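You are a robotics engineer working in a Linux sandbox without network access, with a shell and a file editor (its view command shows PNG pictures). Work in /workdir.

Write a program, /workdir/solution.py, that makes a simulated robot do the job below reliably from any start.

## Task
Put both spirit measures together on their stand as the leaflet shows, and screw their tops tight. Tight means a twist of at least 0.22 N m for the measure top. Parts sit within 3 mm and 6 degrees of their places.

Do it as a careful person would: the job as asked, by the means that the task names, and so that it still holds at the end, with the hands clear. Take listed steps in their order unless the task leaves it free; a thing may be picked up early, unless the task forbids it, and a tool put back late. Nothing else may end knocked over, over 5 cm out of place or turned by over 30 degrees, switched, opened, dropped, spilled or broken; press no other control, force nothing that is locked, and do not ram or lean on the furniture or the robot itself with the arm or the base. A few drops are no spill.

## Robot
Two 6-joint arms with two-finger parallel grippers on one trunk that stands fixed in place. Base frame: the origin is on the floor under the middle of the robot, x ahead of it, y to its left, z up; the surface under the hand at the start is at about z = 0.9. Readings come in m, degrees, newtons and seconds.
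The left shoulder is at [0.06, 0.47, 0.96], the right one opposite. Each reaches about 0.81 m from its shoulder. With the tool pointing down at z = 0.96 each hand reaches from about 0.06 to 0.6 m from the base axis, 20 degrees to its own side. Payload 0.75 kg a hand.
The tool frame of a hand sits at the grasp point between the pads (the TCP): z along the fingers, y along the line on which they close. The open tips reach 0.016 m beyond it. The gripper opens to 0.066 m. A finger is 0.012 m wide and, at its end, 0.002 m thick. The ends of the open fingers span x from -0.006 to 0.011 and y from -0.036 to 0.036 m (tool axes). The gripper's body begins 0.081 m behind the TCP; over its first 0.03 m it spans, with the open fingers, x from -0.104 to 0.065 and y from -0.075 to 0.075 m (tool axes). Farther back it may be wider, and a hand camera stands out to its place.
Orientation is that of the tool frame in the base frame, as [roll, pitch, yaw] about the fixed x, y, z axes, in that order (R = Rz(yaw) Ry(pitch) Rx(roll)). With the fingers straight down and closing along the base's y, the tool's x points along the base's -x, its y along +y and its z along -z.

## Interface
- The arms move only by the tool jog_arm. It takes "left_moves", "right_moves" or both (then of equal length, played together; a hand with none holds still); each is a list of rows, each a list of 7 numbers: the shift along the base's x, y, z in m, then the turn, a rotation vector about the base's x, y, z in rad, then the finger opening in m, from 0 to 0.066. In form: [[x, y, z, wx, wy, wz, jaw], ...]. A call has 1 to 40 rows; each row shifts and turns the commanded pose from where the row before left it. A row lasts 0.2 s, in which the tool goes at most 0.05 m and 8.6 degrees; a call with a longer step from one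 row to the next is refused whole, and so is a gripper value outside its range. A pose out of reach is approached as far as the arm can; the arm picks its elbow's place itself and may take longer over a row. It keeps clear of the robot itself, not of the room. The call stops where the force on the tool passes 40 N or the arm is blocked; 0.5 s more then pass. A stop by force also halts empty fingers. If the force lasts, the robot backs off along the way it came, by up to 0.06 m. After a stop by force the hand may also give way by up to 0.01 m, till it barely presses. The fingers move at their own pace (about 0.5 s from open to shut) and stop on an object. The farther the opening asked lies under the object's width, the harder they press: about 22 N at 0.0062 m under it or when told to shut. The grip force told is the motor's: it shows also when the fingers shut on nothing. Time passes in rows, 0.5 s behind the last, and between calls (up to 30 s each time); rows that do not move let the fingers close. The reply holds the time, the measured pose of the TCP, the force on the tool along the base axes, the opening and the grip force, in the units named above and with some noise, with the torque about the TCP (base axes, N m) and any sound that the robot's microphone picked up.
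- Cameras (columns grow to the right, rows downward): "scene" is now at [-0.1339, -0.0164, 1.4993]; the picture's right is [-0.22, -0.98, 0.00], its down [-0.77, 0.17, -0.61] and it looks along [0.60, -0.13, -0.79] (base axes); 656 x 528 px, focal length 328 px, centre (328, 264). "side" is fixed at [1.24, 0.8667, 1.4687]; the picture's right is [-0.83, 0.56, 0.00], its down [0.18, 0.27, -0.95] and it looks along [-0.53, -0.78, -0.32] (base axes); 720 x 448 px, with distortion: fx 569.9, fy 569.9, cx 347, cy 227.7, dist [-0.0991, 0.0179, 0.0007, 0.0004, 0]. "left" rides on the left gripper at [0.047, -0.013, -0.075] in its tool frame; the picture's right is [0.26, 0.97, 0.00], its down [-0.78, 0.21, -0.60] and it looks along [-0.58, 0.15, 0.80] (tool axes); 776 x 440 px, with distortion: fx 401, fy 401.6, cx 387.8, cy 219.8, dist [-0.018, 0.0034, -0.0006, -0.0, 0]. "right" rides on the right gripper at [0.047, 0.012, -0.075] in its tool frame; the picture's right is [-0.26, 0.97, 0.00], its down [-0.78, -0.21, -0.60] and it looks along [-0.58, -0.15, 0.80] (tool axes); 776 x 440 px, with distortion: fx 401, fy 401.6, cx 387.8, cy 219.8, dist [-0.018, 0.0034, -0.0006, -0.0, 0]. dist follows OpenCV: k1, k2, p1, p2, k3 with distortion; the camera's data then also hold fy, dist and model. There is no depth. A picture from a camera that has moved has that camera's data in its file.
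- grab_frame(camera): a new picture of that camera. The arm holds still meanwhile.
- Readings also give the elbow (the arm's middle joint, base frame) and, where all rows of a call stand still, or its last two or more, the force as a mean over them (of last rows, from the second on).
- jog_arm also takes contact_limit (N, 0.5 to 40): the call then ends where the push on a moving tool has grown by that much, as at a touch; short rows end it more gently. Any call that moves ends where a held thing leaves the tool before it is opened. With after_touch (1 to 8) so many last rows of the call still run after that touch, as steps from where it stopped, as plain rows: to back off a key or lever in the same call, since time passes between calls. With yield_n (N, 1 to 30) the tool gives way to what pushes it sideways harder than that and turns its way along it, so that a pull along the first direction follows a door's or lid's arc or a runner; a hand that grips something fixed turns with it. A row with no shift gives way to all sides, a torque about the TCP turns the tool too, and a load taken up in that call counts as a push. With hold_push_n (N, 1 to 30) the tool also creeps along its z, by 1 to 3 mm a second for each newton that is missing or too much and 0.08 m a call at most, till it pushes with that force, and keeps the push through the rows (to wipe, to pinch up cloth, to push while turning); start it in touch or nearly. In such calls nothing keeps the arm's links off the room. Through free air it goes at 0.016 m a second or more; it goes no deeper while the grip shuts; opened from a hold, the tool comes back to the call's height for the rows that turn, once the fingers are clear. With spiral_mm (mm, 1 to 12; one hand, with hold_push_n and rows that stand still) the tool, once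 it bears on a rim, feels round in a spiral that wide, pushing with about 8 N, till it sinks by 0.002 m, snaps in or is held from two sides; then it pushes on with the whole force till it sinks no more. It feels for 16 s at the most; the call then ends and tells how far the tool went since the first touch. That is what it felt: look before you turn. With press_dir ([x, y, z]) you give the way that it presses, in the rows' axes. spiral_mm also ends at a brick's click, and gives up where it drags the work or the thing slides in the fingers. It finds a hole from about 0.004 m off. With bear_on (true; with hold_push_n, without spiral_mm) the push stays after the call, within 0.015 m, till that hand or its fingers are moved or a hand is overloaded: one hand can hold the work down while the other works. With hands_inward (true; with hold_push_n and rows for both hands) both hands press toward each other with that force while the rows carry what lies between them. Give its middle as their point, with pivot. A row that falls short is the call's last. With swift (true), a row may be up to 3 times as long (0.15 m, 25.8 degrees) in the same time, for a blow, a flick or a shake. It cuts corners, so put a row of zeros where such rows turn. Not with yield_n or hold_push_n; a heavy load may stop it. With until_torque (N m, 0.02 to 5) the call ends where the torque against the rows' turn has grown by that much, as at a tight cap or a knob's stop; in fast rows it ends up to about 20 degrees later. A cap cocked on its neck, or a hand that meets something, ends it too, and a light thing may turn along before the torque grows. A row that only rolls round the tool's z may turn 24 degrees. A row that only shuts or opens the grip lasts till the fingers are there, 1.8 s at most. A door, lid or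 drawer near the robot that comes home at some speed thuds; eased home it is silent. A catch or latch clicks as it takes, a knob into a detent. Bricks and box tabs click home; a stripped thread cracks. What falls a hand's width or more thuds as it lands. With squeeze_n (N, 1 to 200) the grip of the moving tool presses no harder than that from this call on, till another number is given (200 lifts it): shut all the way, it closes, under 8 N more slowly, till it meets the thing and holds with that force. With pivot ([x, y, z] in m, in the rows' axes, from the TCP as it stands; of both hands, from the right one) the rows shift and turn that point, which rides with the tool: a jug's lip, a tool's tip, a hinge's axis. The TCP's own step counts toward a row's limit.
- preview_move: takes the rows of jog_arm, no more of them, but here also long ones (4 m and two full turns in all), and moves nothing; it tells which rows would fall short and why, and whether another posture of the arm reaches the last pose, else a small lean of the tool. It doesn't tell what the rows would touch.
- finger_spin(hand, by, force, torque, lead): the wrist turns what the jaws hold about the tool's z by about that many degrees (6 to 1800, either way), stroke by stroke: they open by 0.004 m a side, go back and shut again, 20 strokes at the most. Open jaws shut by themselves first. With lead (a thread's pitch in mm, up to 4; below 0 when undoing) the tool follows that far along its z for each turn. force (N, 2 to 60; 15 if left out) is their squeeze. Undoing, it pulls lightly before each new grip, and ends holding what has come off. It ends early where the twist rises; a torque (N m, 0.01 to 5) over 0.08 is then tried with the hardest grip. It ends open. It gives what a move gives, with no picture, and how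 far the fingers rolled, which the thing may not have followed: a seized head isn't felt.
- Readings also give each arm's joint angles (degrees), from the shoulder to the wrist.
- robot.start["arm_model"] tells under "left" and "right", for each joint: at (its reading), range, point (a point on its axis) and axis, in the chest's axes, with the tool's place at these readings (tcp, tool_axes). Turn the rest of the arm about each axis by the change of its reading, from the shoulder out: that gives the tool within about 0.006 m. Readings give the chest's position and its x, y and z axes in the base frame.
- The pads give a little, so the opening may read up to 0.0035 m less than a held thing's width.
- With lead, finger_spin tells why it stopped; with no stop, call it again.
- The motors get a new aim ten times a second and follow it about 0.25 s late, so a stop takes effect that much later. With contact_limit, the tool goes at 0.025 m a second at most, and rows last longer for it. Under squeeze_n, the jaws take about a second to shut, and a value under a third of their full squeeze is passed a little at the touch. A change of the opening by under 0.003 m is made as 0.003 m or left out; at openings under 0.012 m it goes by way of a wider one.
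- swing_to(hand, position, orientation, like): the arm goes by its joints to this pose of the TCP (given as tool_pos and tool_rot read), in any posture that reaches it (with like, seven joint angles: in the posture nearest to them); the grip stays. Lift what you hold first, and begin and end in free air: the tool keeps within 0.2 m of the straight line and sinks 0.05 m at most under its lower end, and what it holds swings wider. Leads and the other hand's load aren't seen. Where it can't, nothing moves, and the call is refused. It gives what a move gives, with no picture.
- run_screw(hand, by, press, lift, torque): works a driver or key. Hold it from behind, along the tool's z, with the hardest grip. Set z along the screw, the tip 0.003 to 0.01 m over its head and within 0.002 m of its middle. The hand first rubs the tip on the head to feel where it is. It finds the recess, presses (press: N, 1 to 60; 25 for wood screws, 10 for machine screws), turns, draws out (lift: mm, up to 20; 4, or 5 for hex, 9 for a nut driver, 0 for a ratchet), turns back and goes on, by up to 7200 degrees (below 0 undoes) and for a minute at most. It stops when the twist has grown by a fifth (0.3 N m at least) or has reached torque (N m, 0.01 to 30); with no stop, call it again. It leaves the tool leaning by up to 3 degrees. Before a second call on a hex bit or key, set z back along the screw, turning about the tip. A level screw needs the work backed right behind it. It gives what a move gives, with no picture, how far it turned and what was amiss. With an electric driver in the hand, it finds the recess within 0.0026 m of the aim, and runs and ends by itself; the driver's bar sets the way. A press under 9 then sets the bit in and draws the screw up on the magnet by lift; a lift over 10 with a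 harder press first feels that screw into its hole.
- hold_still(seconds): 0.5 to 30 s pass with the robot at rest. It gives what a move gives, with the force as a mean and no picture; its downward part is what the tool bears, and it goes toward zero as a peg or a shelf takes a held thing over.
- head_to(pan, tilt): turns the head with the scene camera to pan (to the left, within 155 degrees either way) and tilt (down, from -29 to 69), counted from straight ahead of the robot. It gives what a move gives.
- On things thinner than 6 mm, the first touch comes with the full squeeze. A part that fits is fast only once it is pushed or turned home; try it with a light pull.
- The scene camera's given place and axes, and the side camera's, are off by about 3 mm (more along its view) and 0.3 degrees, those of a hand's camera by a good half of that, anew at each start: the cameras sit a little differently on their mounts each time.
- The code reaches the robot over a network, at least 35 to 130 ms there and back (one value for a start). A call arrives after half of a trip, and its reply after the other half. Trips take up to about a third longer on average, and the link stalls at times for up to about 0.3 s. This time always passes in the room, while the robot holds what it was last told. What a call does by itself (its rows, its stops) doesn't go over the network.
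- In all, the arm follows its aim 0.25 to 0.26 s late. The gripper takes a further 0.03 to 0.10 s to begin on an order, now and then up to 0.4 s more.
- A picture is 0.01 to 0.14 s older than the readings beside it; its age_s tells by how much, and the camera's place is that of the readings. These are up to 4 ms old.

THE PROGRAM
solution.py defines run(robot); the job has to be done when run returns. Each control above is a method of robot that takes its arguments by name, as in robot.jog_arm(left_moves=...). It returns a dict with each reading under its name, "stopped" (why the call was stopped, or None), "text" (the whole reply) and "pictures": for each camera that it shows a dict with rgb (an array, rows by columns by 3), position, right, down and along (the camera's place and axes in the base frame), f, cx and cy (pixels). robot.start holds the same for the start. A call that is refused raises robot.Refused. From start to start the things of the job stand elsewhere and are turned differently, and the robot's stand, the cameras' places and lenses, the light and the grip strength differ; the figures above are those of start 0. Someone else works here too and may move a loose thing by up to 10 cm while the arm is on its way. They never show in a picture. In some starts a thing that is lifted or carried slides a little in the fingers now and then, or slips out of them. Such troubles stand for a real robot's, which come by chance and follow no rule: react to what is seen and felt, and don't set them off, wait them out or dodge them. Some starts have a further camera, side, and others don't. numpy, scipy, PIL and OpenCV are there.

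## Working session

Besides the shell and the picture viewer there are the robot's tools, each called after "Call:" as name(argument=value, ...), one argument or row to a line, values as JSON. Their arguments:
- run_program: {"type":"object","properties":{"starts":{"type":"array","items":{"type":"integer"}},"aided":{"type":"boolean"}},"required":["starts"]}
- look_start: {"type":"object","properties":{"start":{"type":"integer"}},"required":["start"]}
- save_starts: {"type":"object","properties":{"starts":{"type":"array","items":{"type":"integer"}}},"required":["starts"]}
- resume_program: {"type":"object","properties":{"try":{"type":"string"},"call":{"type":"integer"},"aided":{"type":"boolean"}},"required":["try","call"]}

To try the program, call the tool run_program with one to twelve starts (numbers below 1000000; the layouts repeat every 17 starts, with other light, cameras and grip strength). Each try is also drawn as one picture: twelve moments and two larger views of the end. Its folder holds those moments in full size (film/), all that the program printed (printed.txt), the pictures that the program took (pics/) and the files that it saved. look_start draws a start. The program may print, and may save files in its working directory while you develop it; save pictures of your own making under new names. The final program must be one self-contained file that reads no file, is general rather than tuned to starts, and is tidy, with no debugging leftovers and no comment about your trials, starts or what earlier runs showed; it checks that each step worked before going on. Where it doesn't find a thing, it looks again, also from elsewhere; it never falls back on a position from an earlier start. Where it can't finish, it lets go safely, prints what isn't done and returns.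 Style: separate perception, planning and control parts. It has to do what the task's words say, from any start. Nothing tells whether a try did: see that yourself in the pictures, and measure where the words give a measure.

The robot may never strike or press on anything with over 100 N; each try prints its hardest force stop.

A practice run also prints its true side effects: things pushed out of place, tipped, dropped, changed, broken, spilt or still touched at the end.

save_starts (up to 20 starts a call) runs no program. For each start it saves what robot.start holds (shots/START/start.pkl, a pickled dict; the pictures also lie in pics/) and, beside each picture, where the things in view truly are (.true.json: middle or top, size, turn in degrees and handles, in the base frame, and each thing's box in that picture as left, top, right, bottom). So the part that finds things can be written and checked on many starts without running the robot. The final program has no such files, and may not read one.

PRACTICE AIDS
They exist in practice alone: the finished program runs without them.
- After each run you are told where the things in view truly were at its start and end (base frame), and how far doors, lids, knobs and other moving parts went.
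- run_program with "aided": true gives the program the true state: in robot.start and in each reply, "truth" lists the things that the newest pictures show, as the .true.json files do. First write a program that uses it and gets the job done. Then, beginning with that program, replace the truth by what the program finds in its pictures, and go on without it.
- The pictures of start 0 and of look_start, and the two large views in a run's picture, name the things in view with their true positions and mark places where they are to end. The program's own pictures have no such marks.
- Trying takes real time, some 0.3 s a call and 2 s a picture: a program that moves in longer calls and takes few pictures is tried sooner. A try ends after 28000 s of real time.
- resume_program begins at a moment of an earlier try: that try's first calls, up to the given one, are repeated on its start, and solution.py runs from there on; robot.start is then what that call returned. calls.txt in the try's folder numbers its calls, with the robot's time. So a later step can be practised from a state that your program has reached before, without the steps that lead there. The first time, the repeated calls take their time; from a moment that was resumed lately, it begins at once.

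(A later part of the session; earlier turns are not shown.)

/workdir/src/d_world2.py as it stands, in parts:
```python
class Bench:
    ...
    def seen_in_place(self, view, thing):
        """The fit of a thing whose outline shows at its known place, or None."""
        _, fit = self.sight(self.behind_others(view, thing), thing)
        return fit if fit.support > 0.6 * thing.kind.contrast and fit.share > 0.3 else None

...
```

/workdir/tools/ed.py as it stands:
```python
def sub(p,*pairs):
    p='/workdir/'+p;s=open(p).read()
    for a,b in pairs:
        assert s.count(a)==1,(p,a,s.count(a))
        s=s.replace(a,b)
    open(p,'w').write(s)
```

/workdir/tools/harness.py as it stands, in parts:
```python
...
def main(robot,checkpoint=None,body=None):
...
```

```bash
cd /workdir; python3 - <<'E'
import sys; sys.path.insert(0,'tools')
from ed import sub
sub('src/d_world2.py',("fit.support > 0.6 * thing.kind.contrast and","fit.support > 0.66 * thing.kind.contrast and"))
E
sh tools/build.sh; cat > solution.py <<'E'
import os; os.environ['OMP_NUM_THREADS']=os.environ['OPENBLAS_NUM_THREADS']='1'
import sys; sys.path[:0]=['/workdir','/workdir/tools']
import harness,lib
lib.cv2.setNumThreads(1)
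def run(robot): harness.main(robot)
E
python3 -c "import solution"; cat tools/rec.py; cat src/e_plan.py
```

```text
import pickle,time
class Rec:
    """Records every call and reply to rec.pkl."""
    def __init__(s,robot):
        s._r=robot;s.start=robot.start;s.Refused=robot.Refused;s._f=open('rec.pkl','wb');s.n=0;s.last=robot.start;s.clock=0;s.note('start',{},robot.start)
    def note(s,*a): pickle.dump(a,s._f);s._f.flush()
    def __getattr__(s,name):
        def call(**kw):
            s.n+=1
            try: r=getattr(s._r,name)(**kw)
            except s.Refused as e: s.note(name,kw,str(e));raise
            s.note(name,kw,r);s.last=r;s.clock=r.get('clock',s.clock);return r
        return call
def load(d):
    out=[]
    with open(d+'/rec.pkl','rb') as f:
        while True:
            try: out.append(pickle.load(f))
            except (EOFError,pickle.UnpicklingError): return out
def say(*a):
    with open('log.txt','a') as f: print(*a,file=f)
# ======================================================================================
# Planning
# ======================================================================================

REACH = 0.585                   # from shoulder to wrist, with the elbow still a little bent
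SKIM = 0.998                    # height of the TCP at which the fingers clear the loose parts
CRUISE = 1.11                   # the same for the stand
JOINT_LIMITS = np.array([(-100, 100), (-40, 78), (0, 160), (-120, 120), (12, 120), (-165, 165)]) * DEG
TILTS = np.array([0, 10, 20, 30, 35]) * DEG
YAWS = np.array([0, 15, -15, 30, -30, 45, -45, 60, -60, 75, -75, 90, -90, 110, -110]) * DEG
TWISTS = np.array([0, 18, -18, 36, -36]) * DEG     # of the fingers against a bar's wings
DRAG_REACH = 0.655              # from the shoulder to a rod by which the stand can be drawn


def stretch_of(hand, tools):
    return length(tools[..., :3, 3] - WRIST_TO_TCP * tools[..., :3, 2] - SHOULDER[hand])


def elbow_in(hand, joints):
    """Whether the elbow keeps from swinging out to the side of the robot, where a wall may be."""
    behind = 0.3 * np.sin(11.3 * DEG - joints[..., 1]) + 0.03
    return np.maximum(behind, 0) * np.sin(joints[..., 0]) * -np.sign(SHOULDER[hand][1]) < 0.11


def reachable(hand, tools, reach=REACH):
    joints = inverse_kinematics(SHOULDER[hand], tools)
    within = ((joints > JOINT_LIMITS[:, 0]) & (joints < JOINT_LIMITS[:, 1])).all(-1)
    return (stretch_of(hand, tools) <= reach) & within & elbow_in(hand, joints)


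def bearing(hand, point):
    return np.arctan2(point[1] - SHOULDER[hand][1], point[0] - SHOULDER[hand][0])


def stance_of(hand, tool):
    """A pose as bearing, distance and height from the shoulder, yaw against the bearing, and tilt."""
    x, y, z = tool[:3, 3]
    yaw, course = np.arctan2(-tool[0, 1], tool[1, 1]), bearing(hand, (x, y))
    tilt = np.arctan2(tool[0, 2] * np.cos(yaw) + tool[1, 2] * np.sin(yaw), -tool[2, 2])
    return np.array([course, length(tool[:2, 3] - SHOULDER[hand][:2]), z, wrap(yaw - course), tilt])


def tool_of(hand, stance):
    course, distance, z, yaw, tilt = stance
    x, y = SHOULDER[hand][:2] + distance * np.array([np.cos(course), np.sin(course)])
    return pose((x, y, z), pointing(course + yaw, tilt))


def drawn_in(hand, stance):
    """The stance, moved towards the shoulder or away from it as far as is needed to reach it."""
    _, distance, z, yaw, tilt = stance
    rise = z + WRIST_TO_TCP * np.cos(tilt) - SHOULDER[hand][2]
    lean = WRIST_TO_TCP * np.sin(tilt)
    farthest = lean * np.cos(yaw) + np.sqrt((REACH + 0.005) ** 2 - rise ** 2 - (lean * np.sin(yaw)) ** 2)
    stance = np.r_[stance[0], min(distance, farthest), stance[2:]]
    while stance[1] < farthest and not elbow_in(hand, inverse_kinematics(SHOULDER[hand], tool_of(hand, stance))):
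        stance[1] += 0.005
    return stance


def arch(hand, start, goal, height):
    """Poses that lead up from the start, across at a height and down to the goal."""
    first, last = stance_of(hand, start), stance_of(hand, goal)
    high = [drawn_in(hand, np.r_[end[:2], max(end[2], height), end[3:]]) for end in (first, last)]
    poses = []
    for a, b in zip([first] + high, high + [last]):
        scale = np.array([0.025 / max(a[1], b[1]), 0.025, 0.02, 7 * DEG, 5 * DEG])
        count = int(np.ceil(length((b - a) / scale) - 0.1))
        poses += [tool_of(hand, drawn_in(hand, a + (b - a) * min((k + 1) / count, 1)))
                  for k in range(count and count + 1)]
    return poses[:-1] + [goal]


def between(start, end, step=0.02):
    """Poses along the straight line from one pose to another, both included."""
    change = difference(start, end)
    count = int(max(length(change[:3]) / step, length(change[3:]) / (5 * DEG))) + 1
    return [nudged(start, change * k / count) for k in range(count + 1)]


def swivel(hand, start, goal):
    """Poses between two that lie close together, with the wrist rolling the way that its joint allows."""
    first, last = stance_of(hand, start), stance_of(hand, goal)
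    return [tool_of(hand, stance) for stance in np.linspace(first, last, int(abs(last - first)[3] / (8 * DEG)) + 2)[1:]]


def parking(hand):
    return tool_of(hand, (0, 0.2, 1.15, 0, 0))


def vantage(point, yaw, tilt, height, angle=22 * DEG):
    """The pose, at a given height, from which the camera sees a point at an angle off the fingers' line."""
    rotation = pointing(yaw, tilt)
    lens = rotation @ LENS
    ahead = (height + lens[2] - point[2]) * np.tan(tilt + angle)
    return pose((*(point[:2] - lens[:2] - ahead * np.array([np.cos(yaw), np.sin(yaw)])), height), rotation)


def grasp_of(kind, tilt, twist=0.0):
    """The tool's pose in the frame of a part that it grips."""
    rotation = pointing(twist, tilt)
    pad = PAD * (kind is not TOP, 1, 1)     # a top has to sit on the axis about which the wrist rolls
    height = kind.grip[0] * MM + (kind is not RING) * 3 * MM * np.sin(tilt)
    return pose(np.array([0, 0, height]) - rotation @ pad, rotation)


def tilts_for(kind):
    return TILTS[:1] if kind is TOP else TILTS


def opening_for(kind):
    return min(kind.width + 0.022, FULL_OPENING)


@dataclass
class Pick:
    hand: str
    thing: Thing
    grasp: np.ndarray           # the tool's pose in the thing's frame
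    spin: float                 # turn of that frame about its axis, for round things
    hover: np.ndarray = None    # the tool's pose for a last look at the thing
    cost: float = 0.0

    @property
    def frame(self):
        return self.thing.frame @ pose(rotation=turn(2, self.spin))


@dataclass
class Mounting:
    spin: float                 # turn of the part against the stand
    release: float              # height of the part at which it is let go
    hover: np.ndarray           # the tool's pose for a last look at part and stand
    cost: float


@dataclass
class Haul:
    places: list                # that the stand goes through
    rod: Rod                    # by which it is moved first
    shift: np.ndarray           # of that rod

    def sweep(self, margin=0.0):
        """Points that cover the table over which the stand slides."""
        plan = np.stack(np.meshgrid(np.linspace(-1, 1, 15) * (0.095 + margin),
                                    np.linspace(-1, 1, 7) * (0.035 + margin), [0]), -1).reshape(-1, 3)
        return np.vstack([apply(on_table(place), plan)[:, :2] for place in self.places[::-2]])


class Planner:
    """Chooses poses and paths that are within reach and touch nothing."""

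    def __init__(self, bench):
        self.bench = bench
        self.unrest = 0         # grows with setbacks, so that other ways are tried
        self.chance = np.random.default_rng(0)

    def strain(self, hand, tool):
        """A cost for poses with the wrist twisted or the arm stretched."""
        return (0.5 * abs(stance_of(hand, tool)[3]) + max(stretch_of(hand, tool) - 0.55, 0) / 0.04
                + 0.3 * self.unrest * self.chance.random())

    def clearance(self, hand, tools, solids, points, load=()):
        """The least distance of the forearm, a load and solids that ride with the tool from points and the room."""
        least = 0.05
        for tool in tools:
            near = points[length(points - tool[:3, 3]) < 0.33]
            joints = inverse_kinematics(SHOULDER[hand], tool)
            wrist = tool[:3, 3] - WRIST_TO_TCP * tool[:3, 2]
            forearm = (turn(2, joints[0]) @ turn(1, joints[1] + joints[2]))[:, 2]
            beside = near - wrist - np.clip((near - wrist) @ forearm, -FOREARM, 0)[:, None] * forearm
            local = apply(inverse(tool), near)
            gaps = [solid.distance(local) for solid in solids] + [length(beside) - FOREARM_RADIUS]
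            if load:
                kind, held = load
                gaps += [solid.distance(apply(inverse(held), local)) for solid in kind.shape]
            body = apply(tool, np.vstack([box.corners for box in GRIPPER_BODY]))
            gaps += [body[:, 2] - TABLE, self.bench.span + 0.012 - np.abs(body[:, 1])]
            least = min(gap.min(initial=least) for gap in gaps)
        return least

    def obstacles(self, *but):
        """Points on all things on the table, leaving out some loose things or rods with their parts."""
        bench = self.bench
        if bench.stand is None:
            return np.zeros((0, 3))
        own = [STAND.shape[0].skin(8 * MM)] + [self.stack_skin(rod) for rod in RODS if rod not in but]
        points = [apply(bench.stand.frame, np.vstack(own))]
        points += [apply(thing.frame, thing.kind.skin) for thing in bench.loose
                   if thing not in but and not (thing.rod and thing.rod in but)]
        return np.vstack(points + [apply(on_table(place), RAILS) for place in bench.holders])

    def stack_skin(self, rod):
        return np.vstack([skin(rod.shape, 4 * MM)]
                         + [kind.skin + rod.at(rod.seats[kind]) for kind in self.bench.stacks[rod]])

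    def route(self, hand, start, goal, opening, load=()):
        """The lowest arch from one pose to another that keeps well clear of everything."""
        solids, points = fingers(opening) + GRIPPER_BODY, self.obstacles()
        needed = min(0.018, self.clearance(hand, [start, goal], solids, points, load) - 0.002)
        routes = []
        for height in (0, SKIM + 0.015, 1.06, CRUISE, CRUISE + 0.03):
            poses = arch(hand, start, goal, height)
            routes.append((self.clearance(hand, poses, solids, points, load), poses))
            if routes[-1][0] >= needed:
                return poses
        return max(routes, key=lambda route: route[0])[1]

    def hover(self, hand, point, radius, yaws, tilt, heights, load=(), angle=22 * DEG):
        """The first pose, over the given yaws and heights, with a free view of what lies within a radius of a point."""
        solids, points = fingers(FULL_OPENING) + GRIPPER_BODY, self.obstacles()
        others = cKDTree(points[length(points[:, :2] - point[:2]) > radius])
        for share, yaw, height in itertools.product((1, 0.5, 0), yaws, heights):
            tool = vantage(point, yaw, share * tilt, height, angle)
            if (reachable(hand, tool) and others.query(np.linspace(point, apply(tool, LENS), 30))[0].min() > 0.012
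                    and self.clearance(hand, [tool], solids, points, load) > 0.012):
                return tool
        return None

    def lookouts(self, hand, point, radius):
        """Poses from which a point and its surroundings are seen, from several sides."""
        for yaw in bearing(hand, point) + np.roll(YAWS[[0, 3, 4, 7, 8]], self.unrest):
            tool = self.hover(hand, np.asarray(point), radius, [yaw], 20 * DEG, [CRUISE], angle=27 * DEG)
            if tool is not None:
                yield tool

    def first_looks(self, hand):
        """Poses from which a hand sees the stand (the first two) and its own side of the table."""
        side, stand = np.sign(SHOULDER[hand][1]), self.bench.stand.place
        looks = [(stand[:2] - back * np.array([np.cos(yaw), np.sin(yaw)]), yaw, tilt) for yaw, back, tilt in
                 ((-50 * DEG * side, 0.13, 15 * DEG), (-5 * DEG * side, 0.12, 10 * DEG))]
        looks += [((stand[0] - back, y * side), 0.0, 15 * DEG)
                  for back, y in ((0.22, 0.17), (0.06, 0.2), (0.06, 0.5), (0.22, 0.5))]
        tools = [pose((*spot, CRUISE), pointing(yaw, tilt)) for spot, yaw, tilt in looks]
        return [tool_of(hand, drawn_in(hand, stance_of(hand, tool))) for tool in tools]

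    def picks(self, thing, tilts=TILTS):
        """The ways of picking a thing up, the easiest first."""
        kind, frame = thing.kind, thing.frame
        points, options = self.obstacles(thing), []
        points = points[points[:, 2] > frame[2, 3] + MM]
        solids = fingers(opening_for(kind)) + GRIPPER_BODY
        for hand, tilt in itertools.product(HANDS, tilts):
            if kind.period:
                turns = itertools.product((0, np.pi), TWISTS)
            elif thing.on_rails:
                along = min(self.bench.holders, key=thing.distance)[2] - heading(frame)
                turns = [(along, 0.0), (along + np.pi, 0.0)]    # the fingers close in between the rails
            else:
                turns = [(bearing(hand, frame[:3, 3]) + offset - heading(frame), 0.0) for offset in YAWS]
            for spin, twist in turns:
                pick = Pick(hand, thing, grasp_of(kind, tilt, twist), spin)
                tool = pick.frame @ pick.grasp
                tools = np.array(between(tool, raised(tool, max(kind.height + LEAD_IN, thing.lift)), 0.03))
                if reachable(hand, tools).all():
                    pick.cost = self.strain(hand, tool) + abs(tilt - 12 * DEG)
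                    options.append((pick, tools, heading(pick.frame) + twist, tilt))
        for pick, tools, yaw, tilt in sorted(options, key=lambda option: option[0].cost):
            if self.clearance(pick.hand, tools, solids, points) > 0.006:
                middle = apply(frame, (0, 0, kind.height / 2))
                yaws = np.r_[yaw, bearing(pick.hand, middle) + YAWS[[0, 3, 4, 7, 8]]]
                radius = 0.035 if thing.on_rails or thing.rod else kind.radius + 2 * MM
                pick.hover = self.hover(pick.hand, middle, radius, yaws, tilt, (SKIM, 1.05, CRUISE))
                if pick.hover is not None:
                    yield pick

    def over_rod(self, rod, height, spin):
        """The frame of a part that is centred on a rod."""
        return self.bench.stand.frame @ pose(rod.at(height), turn(2, spin))

    def mounting(self, hand, kind, held, rod):
        """The easiest way of lowering a held part onto a rod, or None."""
        stand, grasp, best = self.bench.stand.frame, inverse(held), None
        others, own = self.obstacles(rod), apply(stand, self.stack_skin(rod))
        others = others[others[:, 2] > TABLE + 0.023]
        solids = fingers(kind.width + 0.012) + GRIPPER_BODY
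        facing = bearing(hand, apply(stand, rod.at(0))) - heading(stand) - np.arctan2(-grasp[0, 1], grasp[1, 1])
        for spin in (0.0, np.pi) if kind.period else facing + YAWS:
            high = self.over_rod(rod, rod.summit(kind) + LEAD_IN, spin) @ grasp
            cost = self.strain(hand, high)
            if best and cost > best.cost or not reachable(hand, high):
                continue
            for release in rod.seats[kind] + np.arange(0, 10 if kind is SPRING else 7, 3) * MM:
                low = self.over_rod(rod, release, spin) @ grasp
                if self.clearance(hand, [low], GRIPPER_BODY, own) > 2 * MM:
                    break
            else:
                continue
            cost += (release - rod.seats[kind]) / 0.02
            tools = np.array(between(low, high, 0.03))
            if best and cost > best.cost or not reachable(hand, tools).all():
                continue
            if self.clearance(hand, tools, solids, others) > 0.007:
                course, _, height, yaw, tilt = stance_of(hand, high)
                hover = self.hover(hand, apply(stand, rod.at(0.022)), 0.16, (course + yaw, course), tilt,
                                   (height, height + 0.03), (kind, held))
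                best = best if hover is None else Mounting(spin, release, hover, cost)
        return best

    def mounters(self, kind, rod):
        """The hands that could put a part of this kind on a rod."""
        grasps = [grasp_of(kind, tilt, twist) for tilt in tilts_for(kind) for twist in TWISTS[:5 if kind.period else 1]]
        return [hand for hand in HANDS if any(self.mounting(hand, kind, inverse(grasp), rod) for grasp in grasps)]

    def direct(self, thing, rod):
        """The easiest pick from which a thing can go straight onto its rod, or None."""
        mountings, best, lowest = {}, None, np.inf
        for pick in self.picks(thing, tilts_for(thing.kind)):
            if pick.cost > lowest:
                break
            key = pick.hand, pick.grasp.round(4).tobytes()
            if key not in mountings:
                mountings[key] = self.mounting(pick.hand, thing.kind, inverse(pick.grasp), rod)
            if mountings[key] and pick.cost + mountings[key].cost < lowest:
                best, lowest = pick, pick.cost + mountings[key].cost
        return best

    def spots(self, thing, hand, avoid):
        """Bare places with room for a thing, well spread; those that are roomy and near a hand first."""
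        bench, spots = self.bench, []
        taken = np.vstack([self.obstacles(thing)[:, :2], *avoid])
        room = cKDTree(taken).query(bench.bare)[0] - thing.kind.width / 2
        inland = cKDTree(bench.unknown).query(bench.bare)[0] - thing.kind.radius
        fits = (room > 0.022) & (inland > 0.005)
        far = np.maximum(length(bench.bare - SHOULDER[hand][:2]), 0.42)
        cost = 3 * far + length(bench.bare - thing.place[:2]) - 5 * np.minimum(room, 0.05) - 6 * np.minimum(inland, 0.025)
        for spot in bench.bare[fits][np.argsort(cost[fits])]:
            if all(length(spot - other) > 0.025 for other in spots):
                spots.append(spot)
        return spots

    def setting_down(self, hand, kind, held, spot, *but):
        """The frame in which a held part is best set down on a spot, or None."""
        grasp, points = inverse(held), self.obstacles(*but)
        solids = fingers(kind.width + 0.014) + GRIPPER_BODY
        for spin in bearing(hand, spot) - np.arctan2(-grasp[0, 1], grasp[1, 1]) + YAWS[:9]:
            frame = on_table((*spot, spin))
            tools = np.array(between(frame @ grasp, raised(frame @ grasp, 0.06), 0.03))
            if reachable(hand, tools).all() and self.clearance(hand, tools, solids, points, (kind, held)) > 0.01:
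                return frame
        return None

    def ferry(self, thing, hand, useful, avoid=()):
        """A pick, and a spot towards a hand where the thing is of use; None if there are none."""
        picks = {}
        for pick in self.picks(thing):
            picks.setdefault((pick.hand, round(pick.grasp[2, 2], 2)), pick)
        tried = 0
        for spot in self.spots(thing, hand, avoid):
            for pick in picks.values():
                frame = self.setting_down(pick.hand, thing.kind, inverse(pick.grasp), spot, thing)
                if frame is not None:
                    with self.bench.supposing(thing, place_of(frame)):
                        if useful(thing):
                            return pick, spot
                    tried += 1
                    break
            if tried > 25:
                break
        return None

    def search_points(self, near, views):
        """Points of the table to be searched: first those near some places that the views have not covered."""
        bench = self.bench
        depths = [thing.place[0] for thing in bench.loose + [bench.stand]]
        xs = np.arange(max(np.mean(depths) - 0.18, 0.2), np.mean(depths) + 0.26, 0.03)
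        ys = np.arange(-bench.span - 0.12, bench.span + 0.12, 0.03)
        points = np.stack(np.meshgrid(xs, ys, [TABLE]), -1).reshape(-1, 3)
        points = points[STAND.shape[0].distance(apply(inverse(bench.stand.frame), points)) > 0.01]
        covered = np.any([bench.covers(view, points) for view in views], 0)
        return points[np.argsort(cKDTree(near).query(points[:, :2])[0] + 0.15 * covered)]

    def far_rod(self, hand):
        return max(RODS, key=lambda rod: length(apply(self.bench.stand.frame, rod.at(0)) - SHOULDER[hand]))

    def main_hand(self):
        """The hand on whose side most of the parts lie."""
        return HANDS[int(np.mean([thing.place[1] for thing in self.bench.loose] or [0]) < 0)]

    def within_reach(self, hand, place, margin=0.0):
        """Whether a hand could screw the tops onto a stand at this place."""
        tips = apply(on_table(place), [rod.at(rod.tip + LEAD_IN) for rod in RODS])
        tools = pose(tips, turn(2, bearing(hand, place))) @ grasp_of(TOP, 0.0)
        return reachable(hand, tools, REACH - margin).all()

    def in_the_way(self, haul):
        swept = cKDTree(haul.sweep())
        return [thing for thing in self.bench.loose if not thing.rod
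                and swept.query(apply(thing.frame, thing.kind.skin)[:, :2])[0].min() < 0.02]

    def haul(self, hand):
        """The easiest way of sliding the stand into a hand's reach, or None.

        The near rod is drawn along a straight line. While the hand cannot get at that rod,
        the stand is first pushed lengthwise by its far one.
        """
        bench, options, shoulder = self.bench, [], SHOULDER[hand][:2]
        far = self.far_rod(hand)
        near = next(rod for rod in RODS if rod is not far)
        back, front = (apply(bench.stand.frame, rod.at(0))[:2] for rod in (far, near))
        pushes = np.arange(30)[:, None] * 0.01 * (front - back) / length(front - back)
        push = pushes[np.argmax(length(front + pushes - shoulder) < DRAG_REACH)]
        way_in, unknown = trail(bench.stand.place, far, push), cKDTree(bench.unknown)
        for course in bearing(hand, front + push) + np.pi + np.arange(-80, 81, 4) * DEG:
            step = 0.01 * np.array([np.cos(course), np.sin(course)])
            places = trail(way_in[-1], near, 40 * step)
            steps = next((k for k, place in enumerate(places) if self.within_reach(hand, place, 0.015)), None)
            if steps:
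                first = (far, push * (1 + 0.01 / length(push))) if push.any() else (near, steps * step)
                haul = Haul(way_in + places[1:steps + 1], *first)
                swept = haul.sweep()
                strays = (unknown.query(swept)[0] < 0.008).sum() / 3
                strays += sum((length(swept - place[:2]) < 0.055).sum() for place in bench.holders)
                swing = abs(wrap(haul.places[-1][2] - np.pi / 2, np.pi))
                options.append((strays + len(self.in_the_way(haul)) + 2 * swing + 0.15 * steps, haul))
        return min(options, key=lambda option: option[0])[1] if options else None

    def pull(self, rod, shift):
        """How to draw a rod along, or some of the way: the hand, its way in to the grip, and the shift."""
        bench, options = self.bench, []
        here, tilt = apply(bench.stand.frame, rod.at(0)), TILTS[-1]
        grasp = shifted(grasp_of(STAND, tilt), (0, 0, 10 * MM) if bench.stacks[rod] else (4 * MM, 0, 0))
        course = np.arctan2(shift[1], shift[0])
        for share, hand, offset in itertools.product((1, 0.5), HANDS, YAWS[:13]):
            move, yaw = np.r_[shift, 0] * share * min(1, 0.12 / length(shift)), bearing(hand, here) + offset
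            tool = pose(here, turn(2, yaw)) @ grasp
            back = shifted(tool, -0.05 * turn(2, yaw)[:, 0])
            way_in = [raised(back, 0.05), back] + between(back, tool)
            way_out = between(tool, shifted(tool, move)) + [shifted(step, move) for step in way_in]
            if reachable(hand, np.array(way_in + way_out)).all():
                slippery = abs(np.cos(course - yaw))        # along the fingers, the rod is held by friction alone
                options.append((self.strain(hand, tool) + 1.5 * slippery - 2 * share, hand, way_in, way_out, move))
        solids = fingers(0.03) + GRIPPER_BODY
        own, others, loose = apply(bench.stand.frame, self.stack_skin(rod)), self.obstacles(rod), self.obstacles(*RODS)
        for _, hand, way_in, way_out, move in sorted(options, key=lambda option: option[0]):
            if (self.clearance(hand, way_in, solids, others) > 0.004
                    and self.clearance(hand, way_in, GRIPPER_BODY, own) > 0.006
                    and self.clearance(hand, way_out, solids, loose) > 0.006):
                return hand, way_in, move
        return None
```

Call:
run_program(
  starts=[120,121,122,123,124,125,126,127,128,129,130,131],
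  aided=true,
)

```text
start 120: the program ran to its end; ended at 152 s after 55 calls; force stops 0; side effects: none; picture: runs/029_start120/film.png
truly, at the start (base frame, m): measure stand middle [0.408, 0.075, 0.976], turned -93.0 degrees; push bar middle [0.471, -0.092, 0.906], turned 142.0 degrees; spring middle [0.324, 0.171, 0.909], turned 9.0 degrees; valve body middle [0.511, -0.578, 0.913], turned 144.0 degrees; seal ring middle [0.516, -0.387, 0.915], turned -88.0 degrees; plunger middle [0.5, 0.266, 0.91], turned 158.0 degrees; short chamber middle [0.493, 0.209, 0.921], turned -34.0 degrees; cork collar middle [0.386, -0.159, 0.91], turned 99.0 degrees; push bar middle [0.311, 0.063, 0.906], turned -72.0 degrees; spring middle [0.347, 0.317, 0.909], turned 36.0 degrees; valve body middle [0.336, -0.431, 0.913], turned -58.0 degrees; seal ring middle [0.519, -0.462, 0.915], turned -88.0 degrees; plunger middle [0.423, 0.347, 0.91], turned 165.0 degrees; tall chamber middle [0.415, -0.325, 0.934], turned -42.0 degrees; cork collar middle [0.383, -0.233, 0.91], turned 25.0 degrees; measure top middle [0.333, -0.351, 0.918], turned -49.0 degrees
truly, at the end (base frame, m): measure stand middle [0.408, 0.075, 0.976], turned -93.0 degrees; push bar middle [0.471, -0.092, 0.906], turned 142.0 degrees; spring middle [0.324, 0.171, 0.909], turned 9.0 degrees; valve body middle [0.511, -0.578, 0.913], turned 144.0 degrees; seal ring middle [0.516, -0.387, 0.915], turned -88.0 degrees; plunger middle [0.5, 0.266, 0.91], turned 158.0 degrees; short chamber middle [0.493, 0.209, 0.921], turned -34.0 degrees; cork collar middle [0.386, -0.159, 0.91], turned 99.0 degrees; push bar middle [0.41, 0.127, 0.928], turned -94.0 degrees; spring middle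 [0.347, 0.317, 0.909], turned 36.0 degrees; valve body middle [0.336, -0.431, 0.913], turned -58.0 degrees; seal ring middle [0.519, -0.462, 0.915], turned -88.0 degrees; plunger middle [0.423, 0.347, 0.91], turned 165.0 degrees; tall chamber middle [0.415, -0.325, 0.934], turned -42.0 degrees; cork collar middle [0.383, -0.233, 0.91], turned 25.0 degrees; measure top middle [0.333, -0.351, 0.918], turned -49.0 degrees
CRASH

start 121: the program ran to its end; ended at 144 s after 55 calls; force stops 0; side effects: none; picture: runs/029_start121/film.png
truly, at the start (base frame, m): measure stand middle [0.395, -0.045, 0.976], turned -91.0 degrees; push bar middle [0.283, 0.136, 0.906], turned -87.0 degrees; spring middle [0.272, 0.224, 0.909], turned -25.0 degrees; valve body middle [0.289, -0.119, 0.913], turned 124.0 degrees; seal ring middle [0.392, -0.407, 0.915], turned -98.0 degrees; plunger middle [0.415, 0.317, 0.91], turned 98.0 degrees; short chamber middle [0.364, 0.113, 0.921], turned 38.0 degrees; cork collar middle [0.476, -0.492, 0.91], turned 11.0 degrees; push bar middle [0.346, 0.231, 0.906], turned 144.0 degrees; spring middle [0.31, 0.038, 0.909], turned -104.0 degrees; valve body middle [0.333, -0.215, 0.913], turned 150.0 degrees; seal ring middle [0.381, -0.482, 0.915], turned -98.0 degrees; plunger middle [0.415, 0.402, 0.91], turned 81.0 degrees; tall chamber middle [0.451, -0.306, 0.934], turned -97.0 degrees; cork collar middle [0.275, -0.239, 0.91], turned 97.0 degrees; measure top middle [0.297, -0.344, 0.918], turned 135.0 degrees
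truly, at the end (base frame, m): measure stand middle [0.395, -0.045, 0.976], turned -91.0 degrees; push bar middle [0.396, 0.008, 0.928], turned -93.0 degrees; spring middle [0.272, 0.224, 0.909], turned -25.0 degrees; valve body middle [0.289, -0.119, 0.913], turned 124.0 degrees; seal ring middle [0.392, -0.407, 0.915], turned -98.0 degrees; plunger middle [0.415, 0.317, 0.91], turned 98.0 degrees; short chamber middle [0.364, 0.113, 0.921], turned 38.0 degrees; cork collar middle [0.476, -0.492, 0.91], turned 11.0 degrees; push bar middle [0.346, 0.231, 0.906], turned 144.0 degrees; spring middle [0.31, 0.038, 0.909], turned -104.0 degrees; valve body middle [0.333, -0.215, 0.913], turned 150.0 degrees; seal ring middle [0.381, -0.482, 0.915], turned -98.0 degrees; plunger middle [0.415, 0.402, 0.91], turned 81.0 degrees; tall chamber middle [0.451, -0.306, 0.934], turned -97.0 degrees; cork collar middle [0.275, -0.239, 0.91], turned 97.0 degrees; measure top middle [0.297, -0.344, 0.918], turned 135.0 degrees
CRASH

start 122: the program ran to its end; ended at 638 s after 283 calls; force stops 0; side effects: none; picture: runs/029_start122/film.png
truly, at the start (base frame, m): measure stand middle [0.56, 0.067, 0.976], turned -82.0 degrees; push bar middle [0.577, 0.421, 0.906], turned 13.0 degrees; spring middle [0.478, 0.063, 0.909], turned -160.0 degrees; valve body middle [0.636, -0.435, 0.913], turned -163.0 degrees; seal ring middle [0.537, -0.32, 0.915], turned -103.0 degrees; plunger middle [0.425, -0.079, 0.91], turned 97.0 degrees; short chamber middle [0.496, 0.212, 0.921], turned 78.0 degrees; cork collar middle [0.441, -0.168, 0.91], turned -172.0 degrees; push bar middle [0.428, 0.118, 0.906], turned -77.0 degrees; spring middle [0.479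, 0.12, 0.909], turned 3.0 degrees; valve body middle [0.434, -0.23, 0.913], turned 3.0 degrees; seal ring middle [0.519, -0.393, 0.915], turned -103.0 degrees; plunger middle [0.523, 0.303, 0.91], turned -34.0 degrees; tall chamber middle [0.599, -0.174, 0.934], turned 106.0 degrees; cork collar middle [0.424, -0.371, 0.91], turned 165.0 degrees; measure top middle [0.492, -0.474, 0.918], turned -101.0 degrees
truly, at the end (base frame, m): measure stand middle [0.456, -0.257, 0.976], turned -104.0 degrees; push bar middle [0.52, 0.5, 0.906], turned -1.0 degrees; spring middle [0.478, 0.063, 0.909], turned -160.0 degrees; valve body middle [0.636, -0.435, 0.913], turned -163.0 degrees; seal ring middle [0.537, -0.32, 0.915], turned -103.0 degrees; plunger middle [0.425, -0.079, 0.91], turned 97.0 degrees; short chamber middle [0.538, 0.012, 0.921], turned 65.0 degrees; cork collar middle [0.415, -0.14, 0.91], turned -170.0 degrees; push bar middle [0.544, 0.253, 0.906], turned -103.0 degrees; spring middle [0.479, 0.12, 0.909], turned 3.0 degrees; valve body middle [0.577, -0.432, 0.913], turned -20.0 degrees; seal ring middle [0.519, -0.393, 0.915], turned -103.0 degrees; plunger middle [0.436, 0.038, 0.91], turned -10.0 degrees; tall chamber middle [0.608, -0.255, 0.934], turned 99.0 degrees; cork collar middle [0.446, -0.421, 0.91], turned 155.0 degrees; measure top middle [0.492, -0.474, 0.918], turned -101.0 degrees
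Cannot finish: no push bar can be brought to the 25 ml rod
Not done: push bar on the 25 ml rod, push bar on the 50 ml rod, spring on the 25 ml rod, spring on the 50 ml rod, valve body on the 25 ml rod, valve body on the 50 ml rod, seal ring on the 25 ml rod, seal ring on the 50 ml rod, plunger on the 25 ml rod, plunger on the 50 ml rod, short chamber on the 25 ml rod, tall chamber on the 50 ml rod, measure top on the 25 ml rod, measure top on the 50 ml rod, cork collar on the 25 ml rod, cork collar on the 50 ml rod

start 123: the program ran to its end; ended at 147 s after 61 calls; force stops 0; side effects: none; picture: runs/029_start123/film.png
truly, at the start (base frame, m): measure stand middle [0.393, 0.022, 0.976], turned 101.0 degrees; push bar middle [0.29, -0.003, 0.906], turned 107.0 degrees; spring middle [0.303, 0.281, 0.909], turned 26.0 degrees; valve body middle [0.288, -0.38, 0.913], turned 178.0 degrees; seal ring middle [0.469, -0.411, 0.915], turned -76.0 degrees; plunger middle [0.267, 0.135, 0.91], turned -117.0 degrees; short chamber middle [0.385, 0.299, 0.921], turned 102.0 degrees; cork collar middle [0.352, -0.513, 0.91], turned 37.0 degrees; push bar middle [0.327, -0.261, 0.906], turned 132.0 degrees; spring middle [0.327, 0.225, 0.909], turned -14.0 degrees; valve body middle [0.438, -0.179, 0.913], turned 65.0 degrees; seal ring middle [0.486, -0.484, 0.915], turned -76.0 degrees; plunger middle [0.326, 0.165, 0.91], turned -125.0 degrees; tall chamber middle [0.357, -0.15, 0.934], turned 163.0 degrees; cork collar middle [0.251, -0.483, 0.91], turned 35.0 degrees; measure top middle [0.499, -0.572, 0.918], turned -51.0 degrees
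truly, at the end (base frame, m): measure stand middle [0.393, 0.022, 0.976], turned 101.0 degrees; push bar middle [0.383, 0.072, 0.928], turned 100.0 degrees; spring middle [0.303, 0.281, 0.909], turned 26.0 degrees; valve body middle [0.288, -0.38, 0.913], turned 178.0 degrees; seal ring middle [0.469, -0.411, 0.915], turned -76.0 degrees; plunger middle [0.267, 0.135, 0.91], turned -117.0 degrees; short chamber middle [0.385, 0.299, 0.921], turned 102.0 degrees; cork collar middle [0.352, -0.513, 0.91], turned 37.0 degrees; push bar middle [0.327, -0.261, 0.906], turned 132.0 degrees; spring middle [0.327, 0.225, 0.909], turned -14.0 degrees; valve body middle [0.438, -0.179, 0.913], turned 65.0 degrees; seal ring middle [0.486, -0.484, 0.915], turned -76.0 degrees; plunger middle [0.326, 0.165, 0.91], turned -125.0 degrees; tall chamber middle [0.357, -0.15, 0.934], turned 163.0 degrees; cork collar middle [0.251, -0.483, 0.91], turned 35.0 degrees; measure top middle [0.499, -0.572, 0.918], turned -51.0 degrees
CRASH

start 124: the program ran to its end; ended at 202 s after 83 calls; force stops 0; side effects: none; picture: runs/029_start124/film.png
truly, at the start (base frame, m): measure stand middle [0.459, -0.036, 0.976], turned -95.0 degrees; push bar middle [0.351, 0.01, 0.906], turned -100.0 degrees; spring middle [0.43, 0.219, 0.909], turned -159.0 degrees; valve body middle [0.444, -0.32, 0.913], turned -130.0 degrees; seal ring middle [0.437, -0.394, 0.915], turned -107.0 degrees; plunger middle [0.34, 0.262, 0.91], turned -130.0 degrees; short chamber middle [0.349, 0.142, 0.921], turned -89.0 degrees; cork collar middle [0.482, -0.541, 0.91], turned 32.0 degrees; push bar middle [0.363, -0.19, 0.906], turned 83.0 degrees; spring middle [0.343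, -0.058, 0.909], turned -2.0 degrees; valve body middle [0.519, -0.479, 0.913], turned -104.0 degrees; seal ring middle [0.415, -0.466, 0.915], turned -107.0 degrees; plunger middle [0.497, 0.289, 0.91], turned 98.0 degrees; tall chamber middle [0.33, -0.37, 0.934], turned 10.0 degrees; cork collar middle [0.436, -0.595, 0.91], turned -31.0 degrees; measure top middle [0.48, -0.213, 0.918], turned 116.0 degrees
truly, at the end (base frame, m): measure stand middle [0.459, -0.036, 0.976], turned -95.0 degrees; push bar middle [0.463, 0.016, 0.928], turned -97.0 degrees; spring middle [0.43, 0.219, 0.909], turned -159.0 degrees; valve body middle [0.444, -0.32, 0.913], turned -130.0 degrees; seal ring middle [0.437, -0.394, 0.915], turned -107.0 degrees; plunger middle [0.34, 0.262, 0.91], turned -130.0 degrees; short chamber middle [0.349, 0.142, 0.921], turned -89.0 degrees; cork collar middle [0.482, -0.541, 0.91], turned 32.0 degrees; push bar middle [0.363, -0.19, 0.906], turned 83.0 degrees; spring middle [0.343, -0.058, 0.909], turned -2.0 degrees; valve body middle [0.519, -0.479, 0.913], turned -104.0 degrees; seal ring middle [0.415, -0.466, 0.915], turned -107.0 degrees; plunger middle [0.497, 0.289, 0.91], turned 98.0 degrees; tall chamber middle [0.33, -0.37, 0.934], turned 10.0 degrees; cork collar middle [0.436, -0.595, 0.91], turned -31.0 degrees; measure top middle [0.48, -0.213, 0.918], turned 116.0 degrees
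CRASH

start 125: the program ran to its end; ended at 236 s after 108 calls; force stops 0; side effects: none; picture: runs/029_start125/film.png
truly, at the start (base frame, m): measure stand middle [0.387, 0.065, 0.976], turned -86.0 degrees; push bar middle [0.273, 0.044, 0.906], turned 67.0 degrees; spring middle [0.337, 0.279, 0.909], turned 91.0 degrees; valve body middle [0.455, -0.525, 0.913], turned 45.0 degrees; seal ring middle [0.409, -0.351, 0.915], turned -96.0 degrees; plunger middle [0.349, -0.068, 0.91], turned 1.0 degrees; short chamber middle [0.29, 0.256, 0.921], turned 81.0 degrees; cork collar middle [0.271, -0.526, 0.91], turned 22.0 degrees; push bar middle [0.426, 0.216, 0.906], turned -38.0 degrees; spring middle [0.304, 0.174, 0.909], turned 97.0 degrees; valve body middle [0.325, -0.297, 0.913], turned 76.0 degrees; seal ring middle [0.402, -0.426, 0.915], turned -96.0 degrees; plunger middle [0.449, 0.303, 0.91], turned 14.0 degrees; tall chamber middle [0.277, -0.056, 0.934], turned -116.0 degrees; cork collar middle [0.269, -0.293, 0.91], turned -72.0 degrees; measure top middle [0.355, -0.503, 0.918], turned -93.0 degrees
truly, at the end (base frame, m): measure stand middle [0.387, 0.065, 0.976], turned -86.0 degrees; push bar middle [0.382, 0.117, 0.928], turned 93.0 degrees; spring middle [0.337, 0.279, 0.909], turned 91.0 degrees; valve body middle [0.455, -0.525, 0.913], turned 45.0 degrees; seal ring middle [0.409, -0.351, 0.915], turned -96.0 degrees; plunger middle [0.349, -0.068, 0.91], turned 1.0 degrees; short chamber middle [0.29, 0.256, 0.921], turned 81.0 degrees; cork collar middle [0.271, -0.526, 0.91], turned 22.0 degrees; push bar middle [0.411, 0.241, 0.906], turned -69.0 degrees; spring middle [0.304, 0.174, 0.909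], turned 97.0 degrees; valve body middle [0.325, -0.297, 0.913], turned 76.0 degrees; seal ring middle [0.402, -0.426, 0.915], turned -96.0 degrees; plunger middle [0.449, 0.303, 0.91], turned 14.0 degrees; tall chamber middle [0.277, -0.056, 0.934], turned -116.0 degrees; cork collar middle [0.269, -0.293, 0.91], turned -72.0 degrees; measure top middle [0.355, -0.503, 0.918], turned -93.0 degrees
CRASH

start 126: the program ran to its end; ended at 145 s after 57 calls; force stops 0; side effects: none; picture: runs/029_start126/film.png
truly, at the start (base frame, m): measure stand middle [0.407, -0.019, 0.976], turned -91.0 degrees; push bar middle [0.387, 0.135, 0.906], turned -166.0 degrees; spring middle [0.448, 0.189, 0.909], turned 46.0 degrees; valve body middle [0.382, -0.418, 0.913], turned -172.0 degrees; seal ring middle [0.473, -0.437, 0.915], turned -83.0 degrees; plunger middle [0.279, 0.325, 0.91], turned 152.0 degrees; short chamber middle [0.392, 0.355, 0.921], turned 40.0 degrees; cork collar middle [0.284, -0.354, 0.91], turned 48.0 degrees; push bar middle [0.309, -0.08, 0.906], turned -43.0 degrees; spring middle [0.313, 0.182, 0.909], turned 78.0 degrees; valve body middle [0.403, -0.218, 0.913], turned 13.0 degrees; seal ring middle [0.482, -0.511, 0.915], turned -83.0 degrees; plunger middle [0.386, 0.238, 0.91], turned -18.0 degrees; tall chamber middle [0.286, -0.556, 0.934], turned 17.0 degrees; cork collar middle [0.277, -0.442, 0.91], turned -160.0 degrees; measure top middle [0.435, -0.302, 0.918], turned -129.0 degrees
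truly, at the end (base frame, m): measure stand middle [0.407, -0.019, 0.976], turned -91.0 degrees; push bar middle [0.387, 0.135, 0.906], turned -166.0 degrees; spring middle [0.448, 0.189, 0.909], turned 46.0 degrees; valve body middle [0.382, -0.418, 0.913], turned -172.0 degrees; seal ring middle [0.473, -0.437, 0.915], turned -83.0 degrees; plunger middle [0.279, 0.325, 0.91], turned 152.0 degrees; short chamber middle [0.392, 0.355, 0.921], turned 40.0 degrees; cork collar middle [0.284, -0.354, 0.91], turned 48.0 degrees; push bar middle [0.409, 0.033, 0.928], turned -91.0 degrees; spring middle [0.313, 0.182, 0.909], turned 78.0 degrees; valve body middle [0.403, -0.218, 0.913], turned 13.0 degrees; seal ring middle [0.482, -0.511, 0.915], turned -83.0 degrees; plunger middle [0.386, 0.238, 0.91], turned -18.0 degrees; tall chamber middle [0.286, -0.556, 0.934], turned 17.0 degrees; cork collar middle [0.277, -0.442, 0.91], turned -160.0 degrees; measure top middle [0.435, -0.302, 0.918], turned -129.0 degrees
CRASH

start 127: the program ran to its end; ended at 211 s after 77 calls; force stops 0; side effects: none; picture: runs/029_start127/film.png
truly, at the start (base frame, m): measure stand middle [0.421, -0.023, 0.976], turned 93.0 degrees; push bar middle [0.309, 0.153, 0.906], turned -86.0 degrees; spring middle [0.34, 0.081, 0.909], turned 93.0 degrees; valve body middle [0.433, -0.282, 0.913], turned 5.0 degrees; seal ring middle [0.45, -0.46, 0.915], turned -104.0 degrees; plunger middle [0.418, 0.172, 0.91], turned 26.0 degrees; short chamber middle [0.312, 0.296, 0.921], turned 152.0 degrees; cork collar middle [0.457, -0.358, 0.91], turned 167.0 degrees; push bar middle [0.33, -0.01, 0.906], turned 125.0 degrees; spring middle [0.362, 0.151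, 0.909], turned 37.0 degrees; valve body middle [0.282, -0.591, 0.913], turned -17.0 degrees; seal ring middle [0.433, -0.533, 0.915], turned -104.0 degrees; plunger middle [0.398, -0.175, 0.91], turned 51.0 degrees; tall chamber middle [0.471, -0.609, 0.934], turned 5.0 degrees; cork collar middle [0.346, -0.176, 0.91], turned 177.0 degrees; measure top middle [0.305, -0.288, 0.918], turned 70.0 degrees
truly, at the end (base frame, m): measure stand middle [0.421, -0.023, 0.976], turned 93.0 degrees; push bar middle [0.309, 0.153, 0.906], turned -86.0 degrees; spring middle [0.34, 0.081, 0.909], turned 93.0 degrees; valve body middle [0.433, -0.282, 0.913], turned 5.0 degrees; seal ring middle [0.45, -0.46, 0.915], turned -104.0 degrees; plunger middle [0.418, 0.172, 0.91], turned 26.0 degrees; short chamber middle [0.312, 0.296, 0.921], turned 152.0 degrees; cork collar middle [0.457, -0.358, 0.91], turned 167.0 degrees; push bar middle [0.417, 0.028, 0.928], turned 98.0 degrees; spring middle [0.362, 0.151, 0.909], turned 37.0 degrees; valve body middle [0.282, -0.591, 0.913], turned -17.0 degrees; seal ring middle [0.433, -0.533, 0.915], turned -104.0 degrees; plunger middle [0.398, -0.175, 0.91], turned 51.0 degrees; tall chamber middle [0.471, -0.609, 0.934], turned 5.0 degrees; cork collar middle [0.346, -0.176, 0.91], turned 177.0 degrees; measure top middle [0.305, -0.288, 0.918], turned 70.0 degrees
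CRASH

start 128: the program ran to its end; ended at 145 s after 52 calls; force stops 0; side effects: none; picture: runs/029_start128/film.png
truly, at the start (base frame, m): measure stand middle [0.383, 0.025, 0.976], turned -97.0 degrees; push bar middle [0.287, 0.024, 0.906], turned -69.0 degrees; spring middle [0.389, 0.223, 0.909], turned 119.0 degrees; valve body middle [0.361, -0.375, 0.913], turned -96.0 degrees; seal ring middle [0.451, -0.419, 0.915], turned -85.0 degrees; plunger middle [0.405, 0.366, 0.91], turned -78.0 degrees; short chamber middle [0.33, 0.203, 0.921], turned -126.0 degrees; cork collar middle [0.443, -0.604, 0.91], turned -88.0 degrees; push bar middle [0.439, -0.156, 0.906], turned 85.0 degrees; spring middle [0.395, 0.309, 0.909], turned -84.0 degrees; valve body middle [0.282, -0.417, 0.913], turned -1.0 degrees; seal ring middle [0.458, -0.494, 0.915], turned -85.0 degrees; plunger middle [0.455, -0.009, 0.91], turned 179.0 degrees; tall chamber middle [0.314, -0.142, 0.934], turned 142.0 degrees; cork collar middle [0.392, -0.17, 0.91], turned -90.0 degrees; measure top middle [0.313, -0.215, 0.918], turned 74.0 degrees
truly, at the end (base frame, m): measure stand middle [0.383, 0.025, 0.976], turned -97.0 degrees; push bar middle [0.39, 0.077, 0.928], turned -97.0 degrees; spring middle [0.389, 0.223, 0.909], turned 119.0 degrees; valve body middle [0.361, -0.375, 0.913], turned -96.0 degrees; seal ring middle [0.451, -0.419, 0.915], turned -85.0 degrees; plunger middle [0.405, 0.366, 0.91], turned -78.0 degrees; short chamber middle [0.33, 0.203, 0.921], turned -126.0 degrees; cork collar middle [0.443, -0.604, 0.91], turned -88.0 degrees; push bar middle [0.439, -0.156, 0.906], turned 85.0 degrees; spring middle [0.395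, 0.309, 0.909], turned -84.0 degrees; valve body middle [0.282, -0.417, 0.913], turned -1.0 degrees; seal ring middle [0.458, -0.494, 0.915], turned -85.0 degrees; plunger middle [0.455, -0.009, 0.91], turned 179.0 degrees; tall chamber middle [0.314, -0.142, 0.934], turned 142.0 degrees; cork collar middle [0.392, -0.17, 0.91], turned -90.0 degrees; measure top middle [0.313, -0.215, 0.918], turned 74.0 degrees
CRASH

start 129: the program ran to its end; ended at 152 s after 59 calls; force stops 0; side effects: none; picture: runs/029_start129/film.png
truly, at the start (base frame, m): measure stand middle [0.355, 0.031, 0.976], turned -77.0 degrees; push bar middle [0.482, 0.294, 0.906], turned -100.0 degrees; spring middle [0.264, 0.234, 0.909], turned -69.0 degrees; valve body middle [0.423, -0.3, 0.913], turned 5.0 degrees; seal ring middle [0.459, -0.436, 0.915], turned -112.0 degrees; plunger middle [0.27, 0.003, 0.91], turned 173.0 degrees; short chamber middle [0.442, 0.19, 0.921], turned -86.0 degrees; cork collar middle [0.417, -0.133, 0.91], turned 179.0 degrees; push bar middle [0.453, -0.218, 0.906], turned -120.0 degrees; spring middle [0.441, 0.087, 0.909], turned -126.0 degrees; valve body middle [0.368, -0.202, 0.913], turned 142.0 degrees; seal ring middle [0.431, -0.506, 0.915], turned -112.0 degrees; plunger middle [0.447, 0.004, 0.91], turned -166.0 degrees; tall chamber middle [0.431, -0.361, 0.934], turned -100.0 degrees; cork collar middle [0.29, -0.277, 0.91], turned 74.0 degrees; measure top middle [0.323, -0.44, 0.918], turned -114.0 degrees
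truly, at the end (base frame, m): measure stand middle [0.355, 0.031, 0.976], turned -77.0 degrees; push bar middle [0.343, 0.082, 0.928], turned -80.0 degrees; spring middle [0.264, 0.234, 0.909], turned -69.0 degrees; valve body middle [0.423, -0.3, 0.913], turned 5.0 degrees; seal ring middle [0.459, -0.436, 0.915], turned -112.0 degrees; plunger middle [0.27, 0.003, 0.91], turned 173.0 degrees; short chamber middle [0.442, 0.19, 0.921], turned -86.0 degrees; cork collar middle [0.417, -0.133, 0.91], turned 179.0 degrees; push bar middle [0.453, -0.218, 0.906], turned -120.0 degrees; spring middle [0.441, 0.087, 0.909], turned -126.0 degrees; valve body middle [0.368, -0.202, 0.913], turned 142.0 degrees; seal ring middle [0.431, -0.506, 0.915], turned -112.0 degrees; plunger middle [0.447, 0.004, 0.91], turned -166.0 degrees; tall chamber middle [0.431, -0.361, 0.934], turned -100.0 degrees; cork collar middle [0.29, -0.277, 0.91], turned 74.0 degrees; measure top middle [0.323, -0.44, 0.918], turned -114.0 degrees
CRASH

start 130: the program ran to its end; ended at 177 s after 70 calls; force stops 0; side effects: none; picture: runs/029_start130/film.png
truly, at the start (base frame, m): measure stand middle [0.458, -0.013, 0.976], turned -90.0 degrees; push bar middle [0.312, -0.203, 0.906], turned -72.0 degrees; spring middle [0.362, 0.177, 0.909], turned -21.0 degrees; valve body middle [0.39, -0.296, 0.913], turned 150.0 degrees; seal ring middle [0.516, -0.458, 0.915], turned -107.0 degrees; plunger middle [0.32, 0.025, 0.91], turned -49.0 degrees; short chamber middle [0.418, 0.168, 0.921], turned 91.0 degrees; cork collar middle [0.344, -0.386, 0.91], turned -113.0 degrees; push bar middle [0.304, -0.061, 0.906], turned -127.0 degrees; spring middle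 [0.368, -0.114, 0.909], turned 135.0 degrees; valve body middle [0.418, -0.594, 0.913], turned -130.0 degrees; seal ring middle [0.495, -0.529, 0.915], turned -107.0 degrees; plunger middle [0.405, 0.283, 0.91], turned -117.0 degrees; tall chamber middle [0.473, -0.358, 0.934], turned -1.0 degrees; cork collar middle [0.55, -0.595, 0.91], turned 110.0 degrees; measure top middle [0.467, -0.202, 0.918], turned -151.0 degrees
truly, at the end (base frame, m): measure stand middle [0.458, -0.013, 0.976], turned -90.0 degrees; push bar middle [0.312, -0.203, 0.906], turned -72.0 degrees; spring middle [0.362, 0.177, 0.909], turned -21.0 degrees; valve body middle [0.39, -0.296, 0.913], turned 150.0 degrees; seal ring middle [0.516, -0.458, 0.915], turned -107.0 degrees; plunger middle [0.363, -0.041, 0.91], turned -48.0 degrees; short chamber middle [0.418, 0.168, 0.921], turned 91.0 degrees; cork collar middle [0.344, -0.386, 0.91], turned -113.0 degrees; push bar middle [0.458, 0.039, 0.928], turned -92.0 degrees; spring middle [0.368, -0.114, 0.909], turned 135.0 degrees; valve body middle [0.418, -0.594, 0.913], turned -130.0 degrees; seal ring middle [0.495, -0.529, 0.915], turned -107.0 degrees; plunger middle [0.405, 0.283, 0.91], turned -117.0 degrees; tall chamber middle [0.473, -0.358, 0.934], turned -1.0 degrees; cork collar middle [0.55, -0.595, 0.91], turned 110.0 degrees; measure top middle [0.467, -0.202, 0.918], turned -151.0 degrees
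CRASH

start 131: the program ran to its end; ended at 163 s after 64 calls; force stops 0; side effects: none; picture: runs/029_start131/film.png
truly, at the start (base frame, m): measure stand middle [0.415, 0.073, 0.976], turned -92.0 degrees; push bar middle [0.265, 0.103, 0.906], turned -99.0 degrees; spring middle [0.346, 0.193, 0.909], turned -82.0 degrees; valve body middle [0.297, -0.326, 0.913], turned -64.0 degrees; seal ring middle [0.469, -0.362, 0.915], turned -71.0 degrees; plunger middle [0.319, 0.107, 0.91], turned -125.0 degrees; short chamber middle [0.397, 0.394, 0.921], turned 114.0 degrees; cork collar middle [0.319, -0.15, 0.91], turned -45.0 degrees; push bar middle [0.45, -0.223, 0.906], turned 124.0 degrees; spring middle [0.523, 0.306, 0.909], turned 29.0 degrees; valve body middle [0.383, -0.35, 0.913], turned -29.0 degrees; seal ring middle [0.493, -0.433, 0.915], turned -71.0 degrees; plunger middle [0.418, 0.208, 0.91], turned 22.0 degrees; tall chamber middle [0.397, -0.086, 0.934], turned -61.0 degrees; cork collar middle [0.323, -0.481, 0.91], turned 119.0 degrees; measure top middle [0.301, -0.039, 0.918], turned 172.0 degrees
truly, at the end (base frame, m): measure stand middle [0.415, 0.073, 0.976], turned -92.0 degrees; push bar middle [0.417, 0.125, 0.928], turned -93.0 degrees; spring middle [0.346, 0.193, 0.909], turned -82.0 degrees; valve body middle [0.297, -0.326, 0.913], turned -64.0 degrees; seal ring middle [0.469, -0.362, 0.915], turned -71.0 degrees; plunger middle [0.319, 0.107, 0.91], turned -125.0 degrees; short chamber middle [0.397, 0.394, 0.921], turned 114.0 degrees; cork collar middle [0.319, -0.15, 0.91], turned -45.0 degrees; push bar middle [0.45, -0.223, 0.906], turned 124.0 degrees; spring middle [0.523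, 0.306, 0.909], turned 29.0 degrees; valve body middle [0.383, -0.35, 0.913], turned -29.0 degrees; seal ring middle [0.493, -0.433, 0.915], turned -71.0 degrees; plunger middle [0.418, 0.208, 0.91], turned 22.0 degrees; tall chamber middle [0.397, -0.086, 0.934], turned -61.0 degrees; cork collar middle [0.323, -0.481, 0.91], turned 119.0 degrees; measure top middle [0.301, -0.039, 0.918], turned 172.0 degrees
CRASH
```

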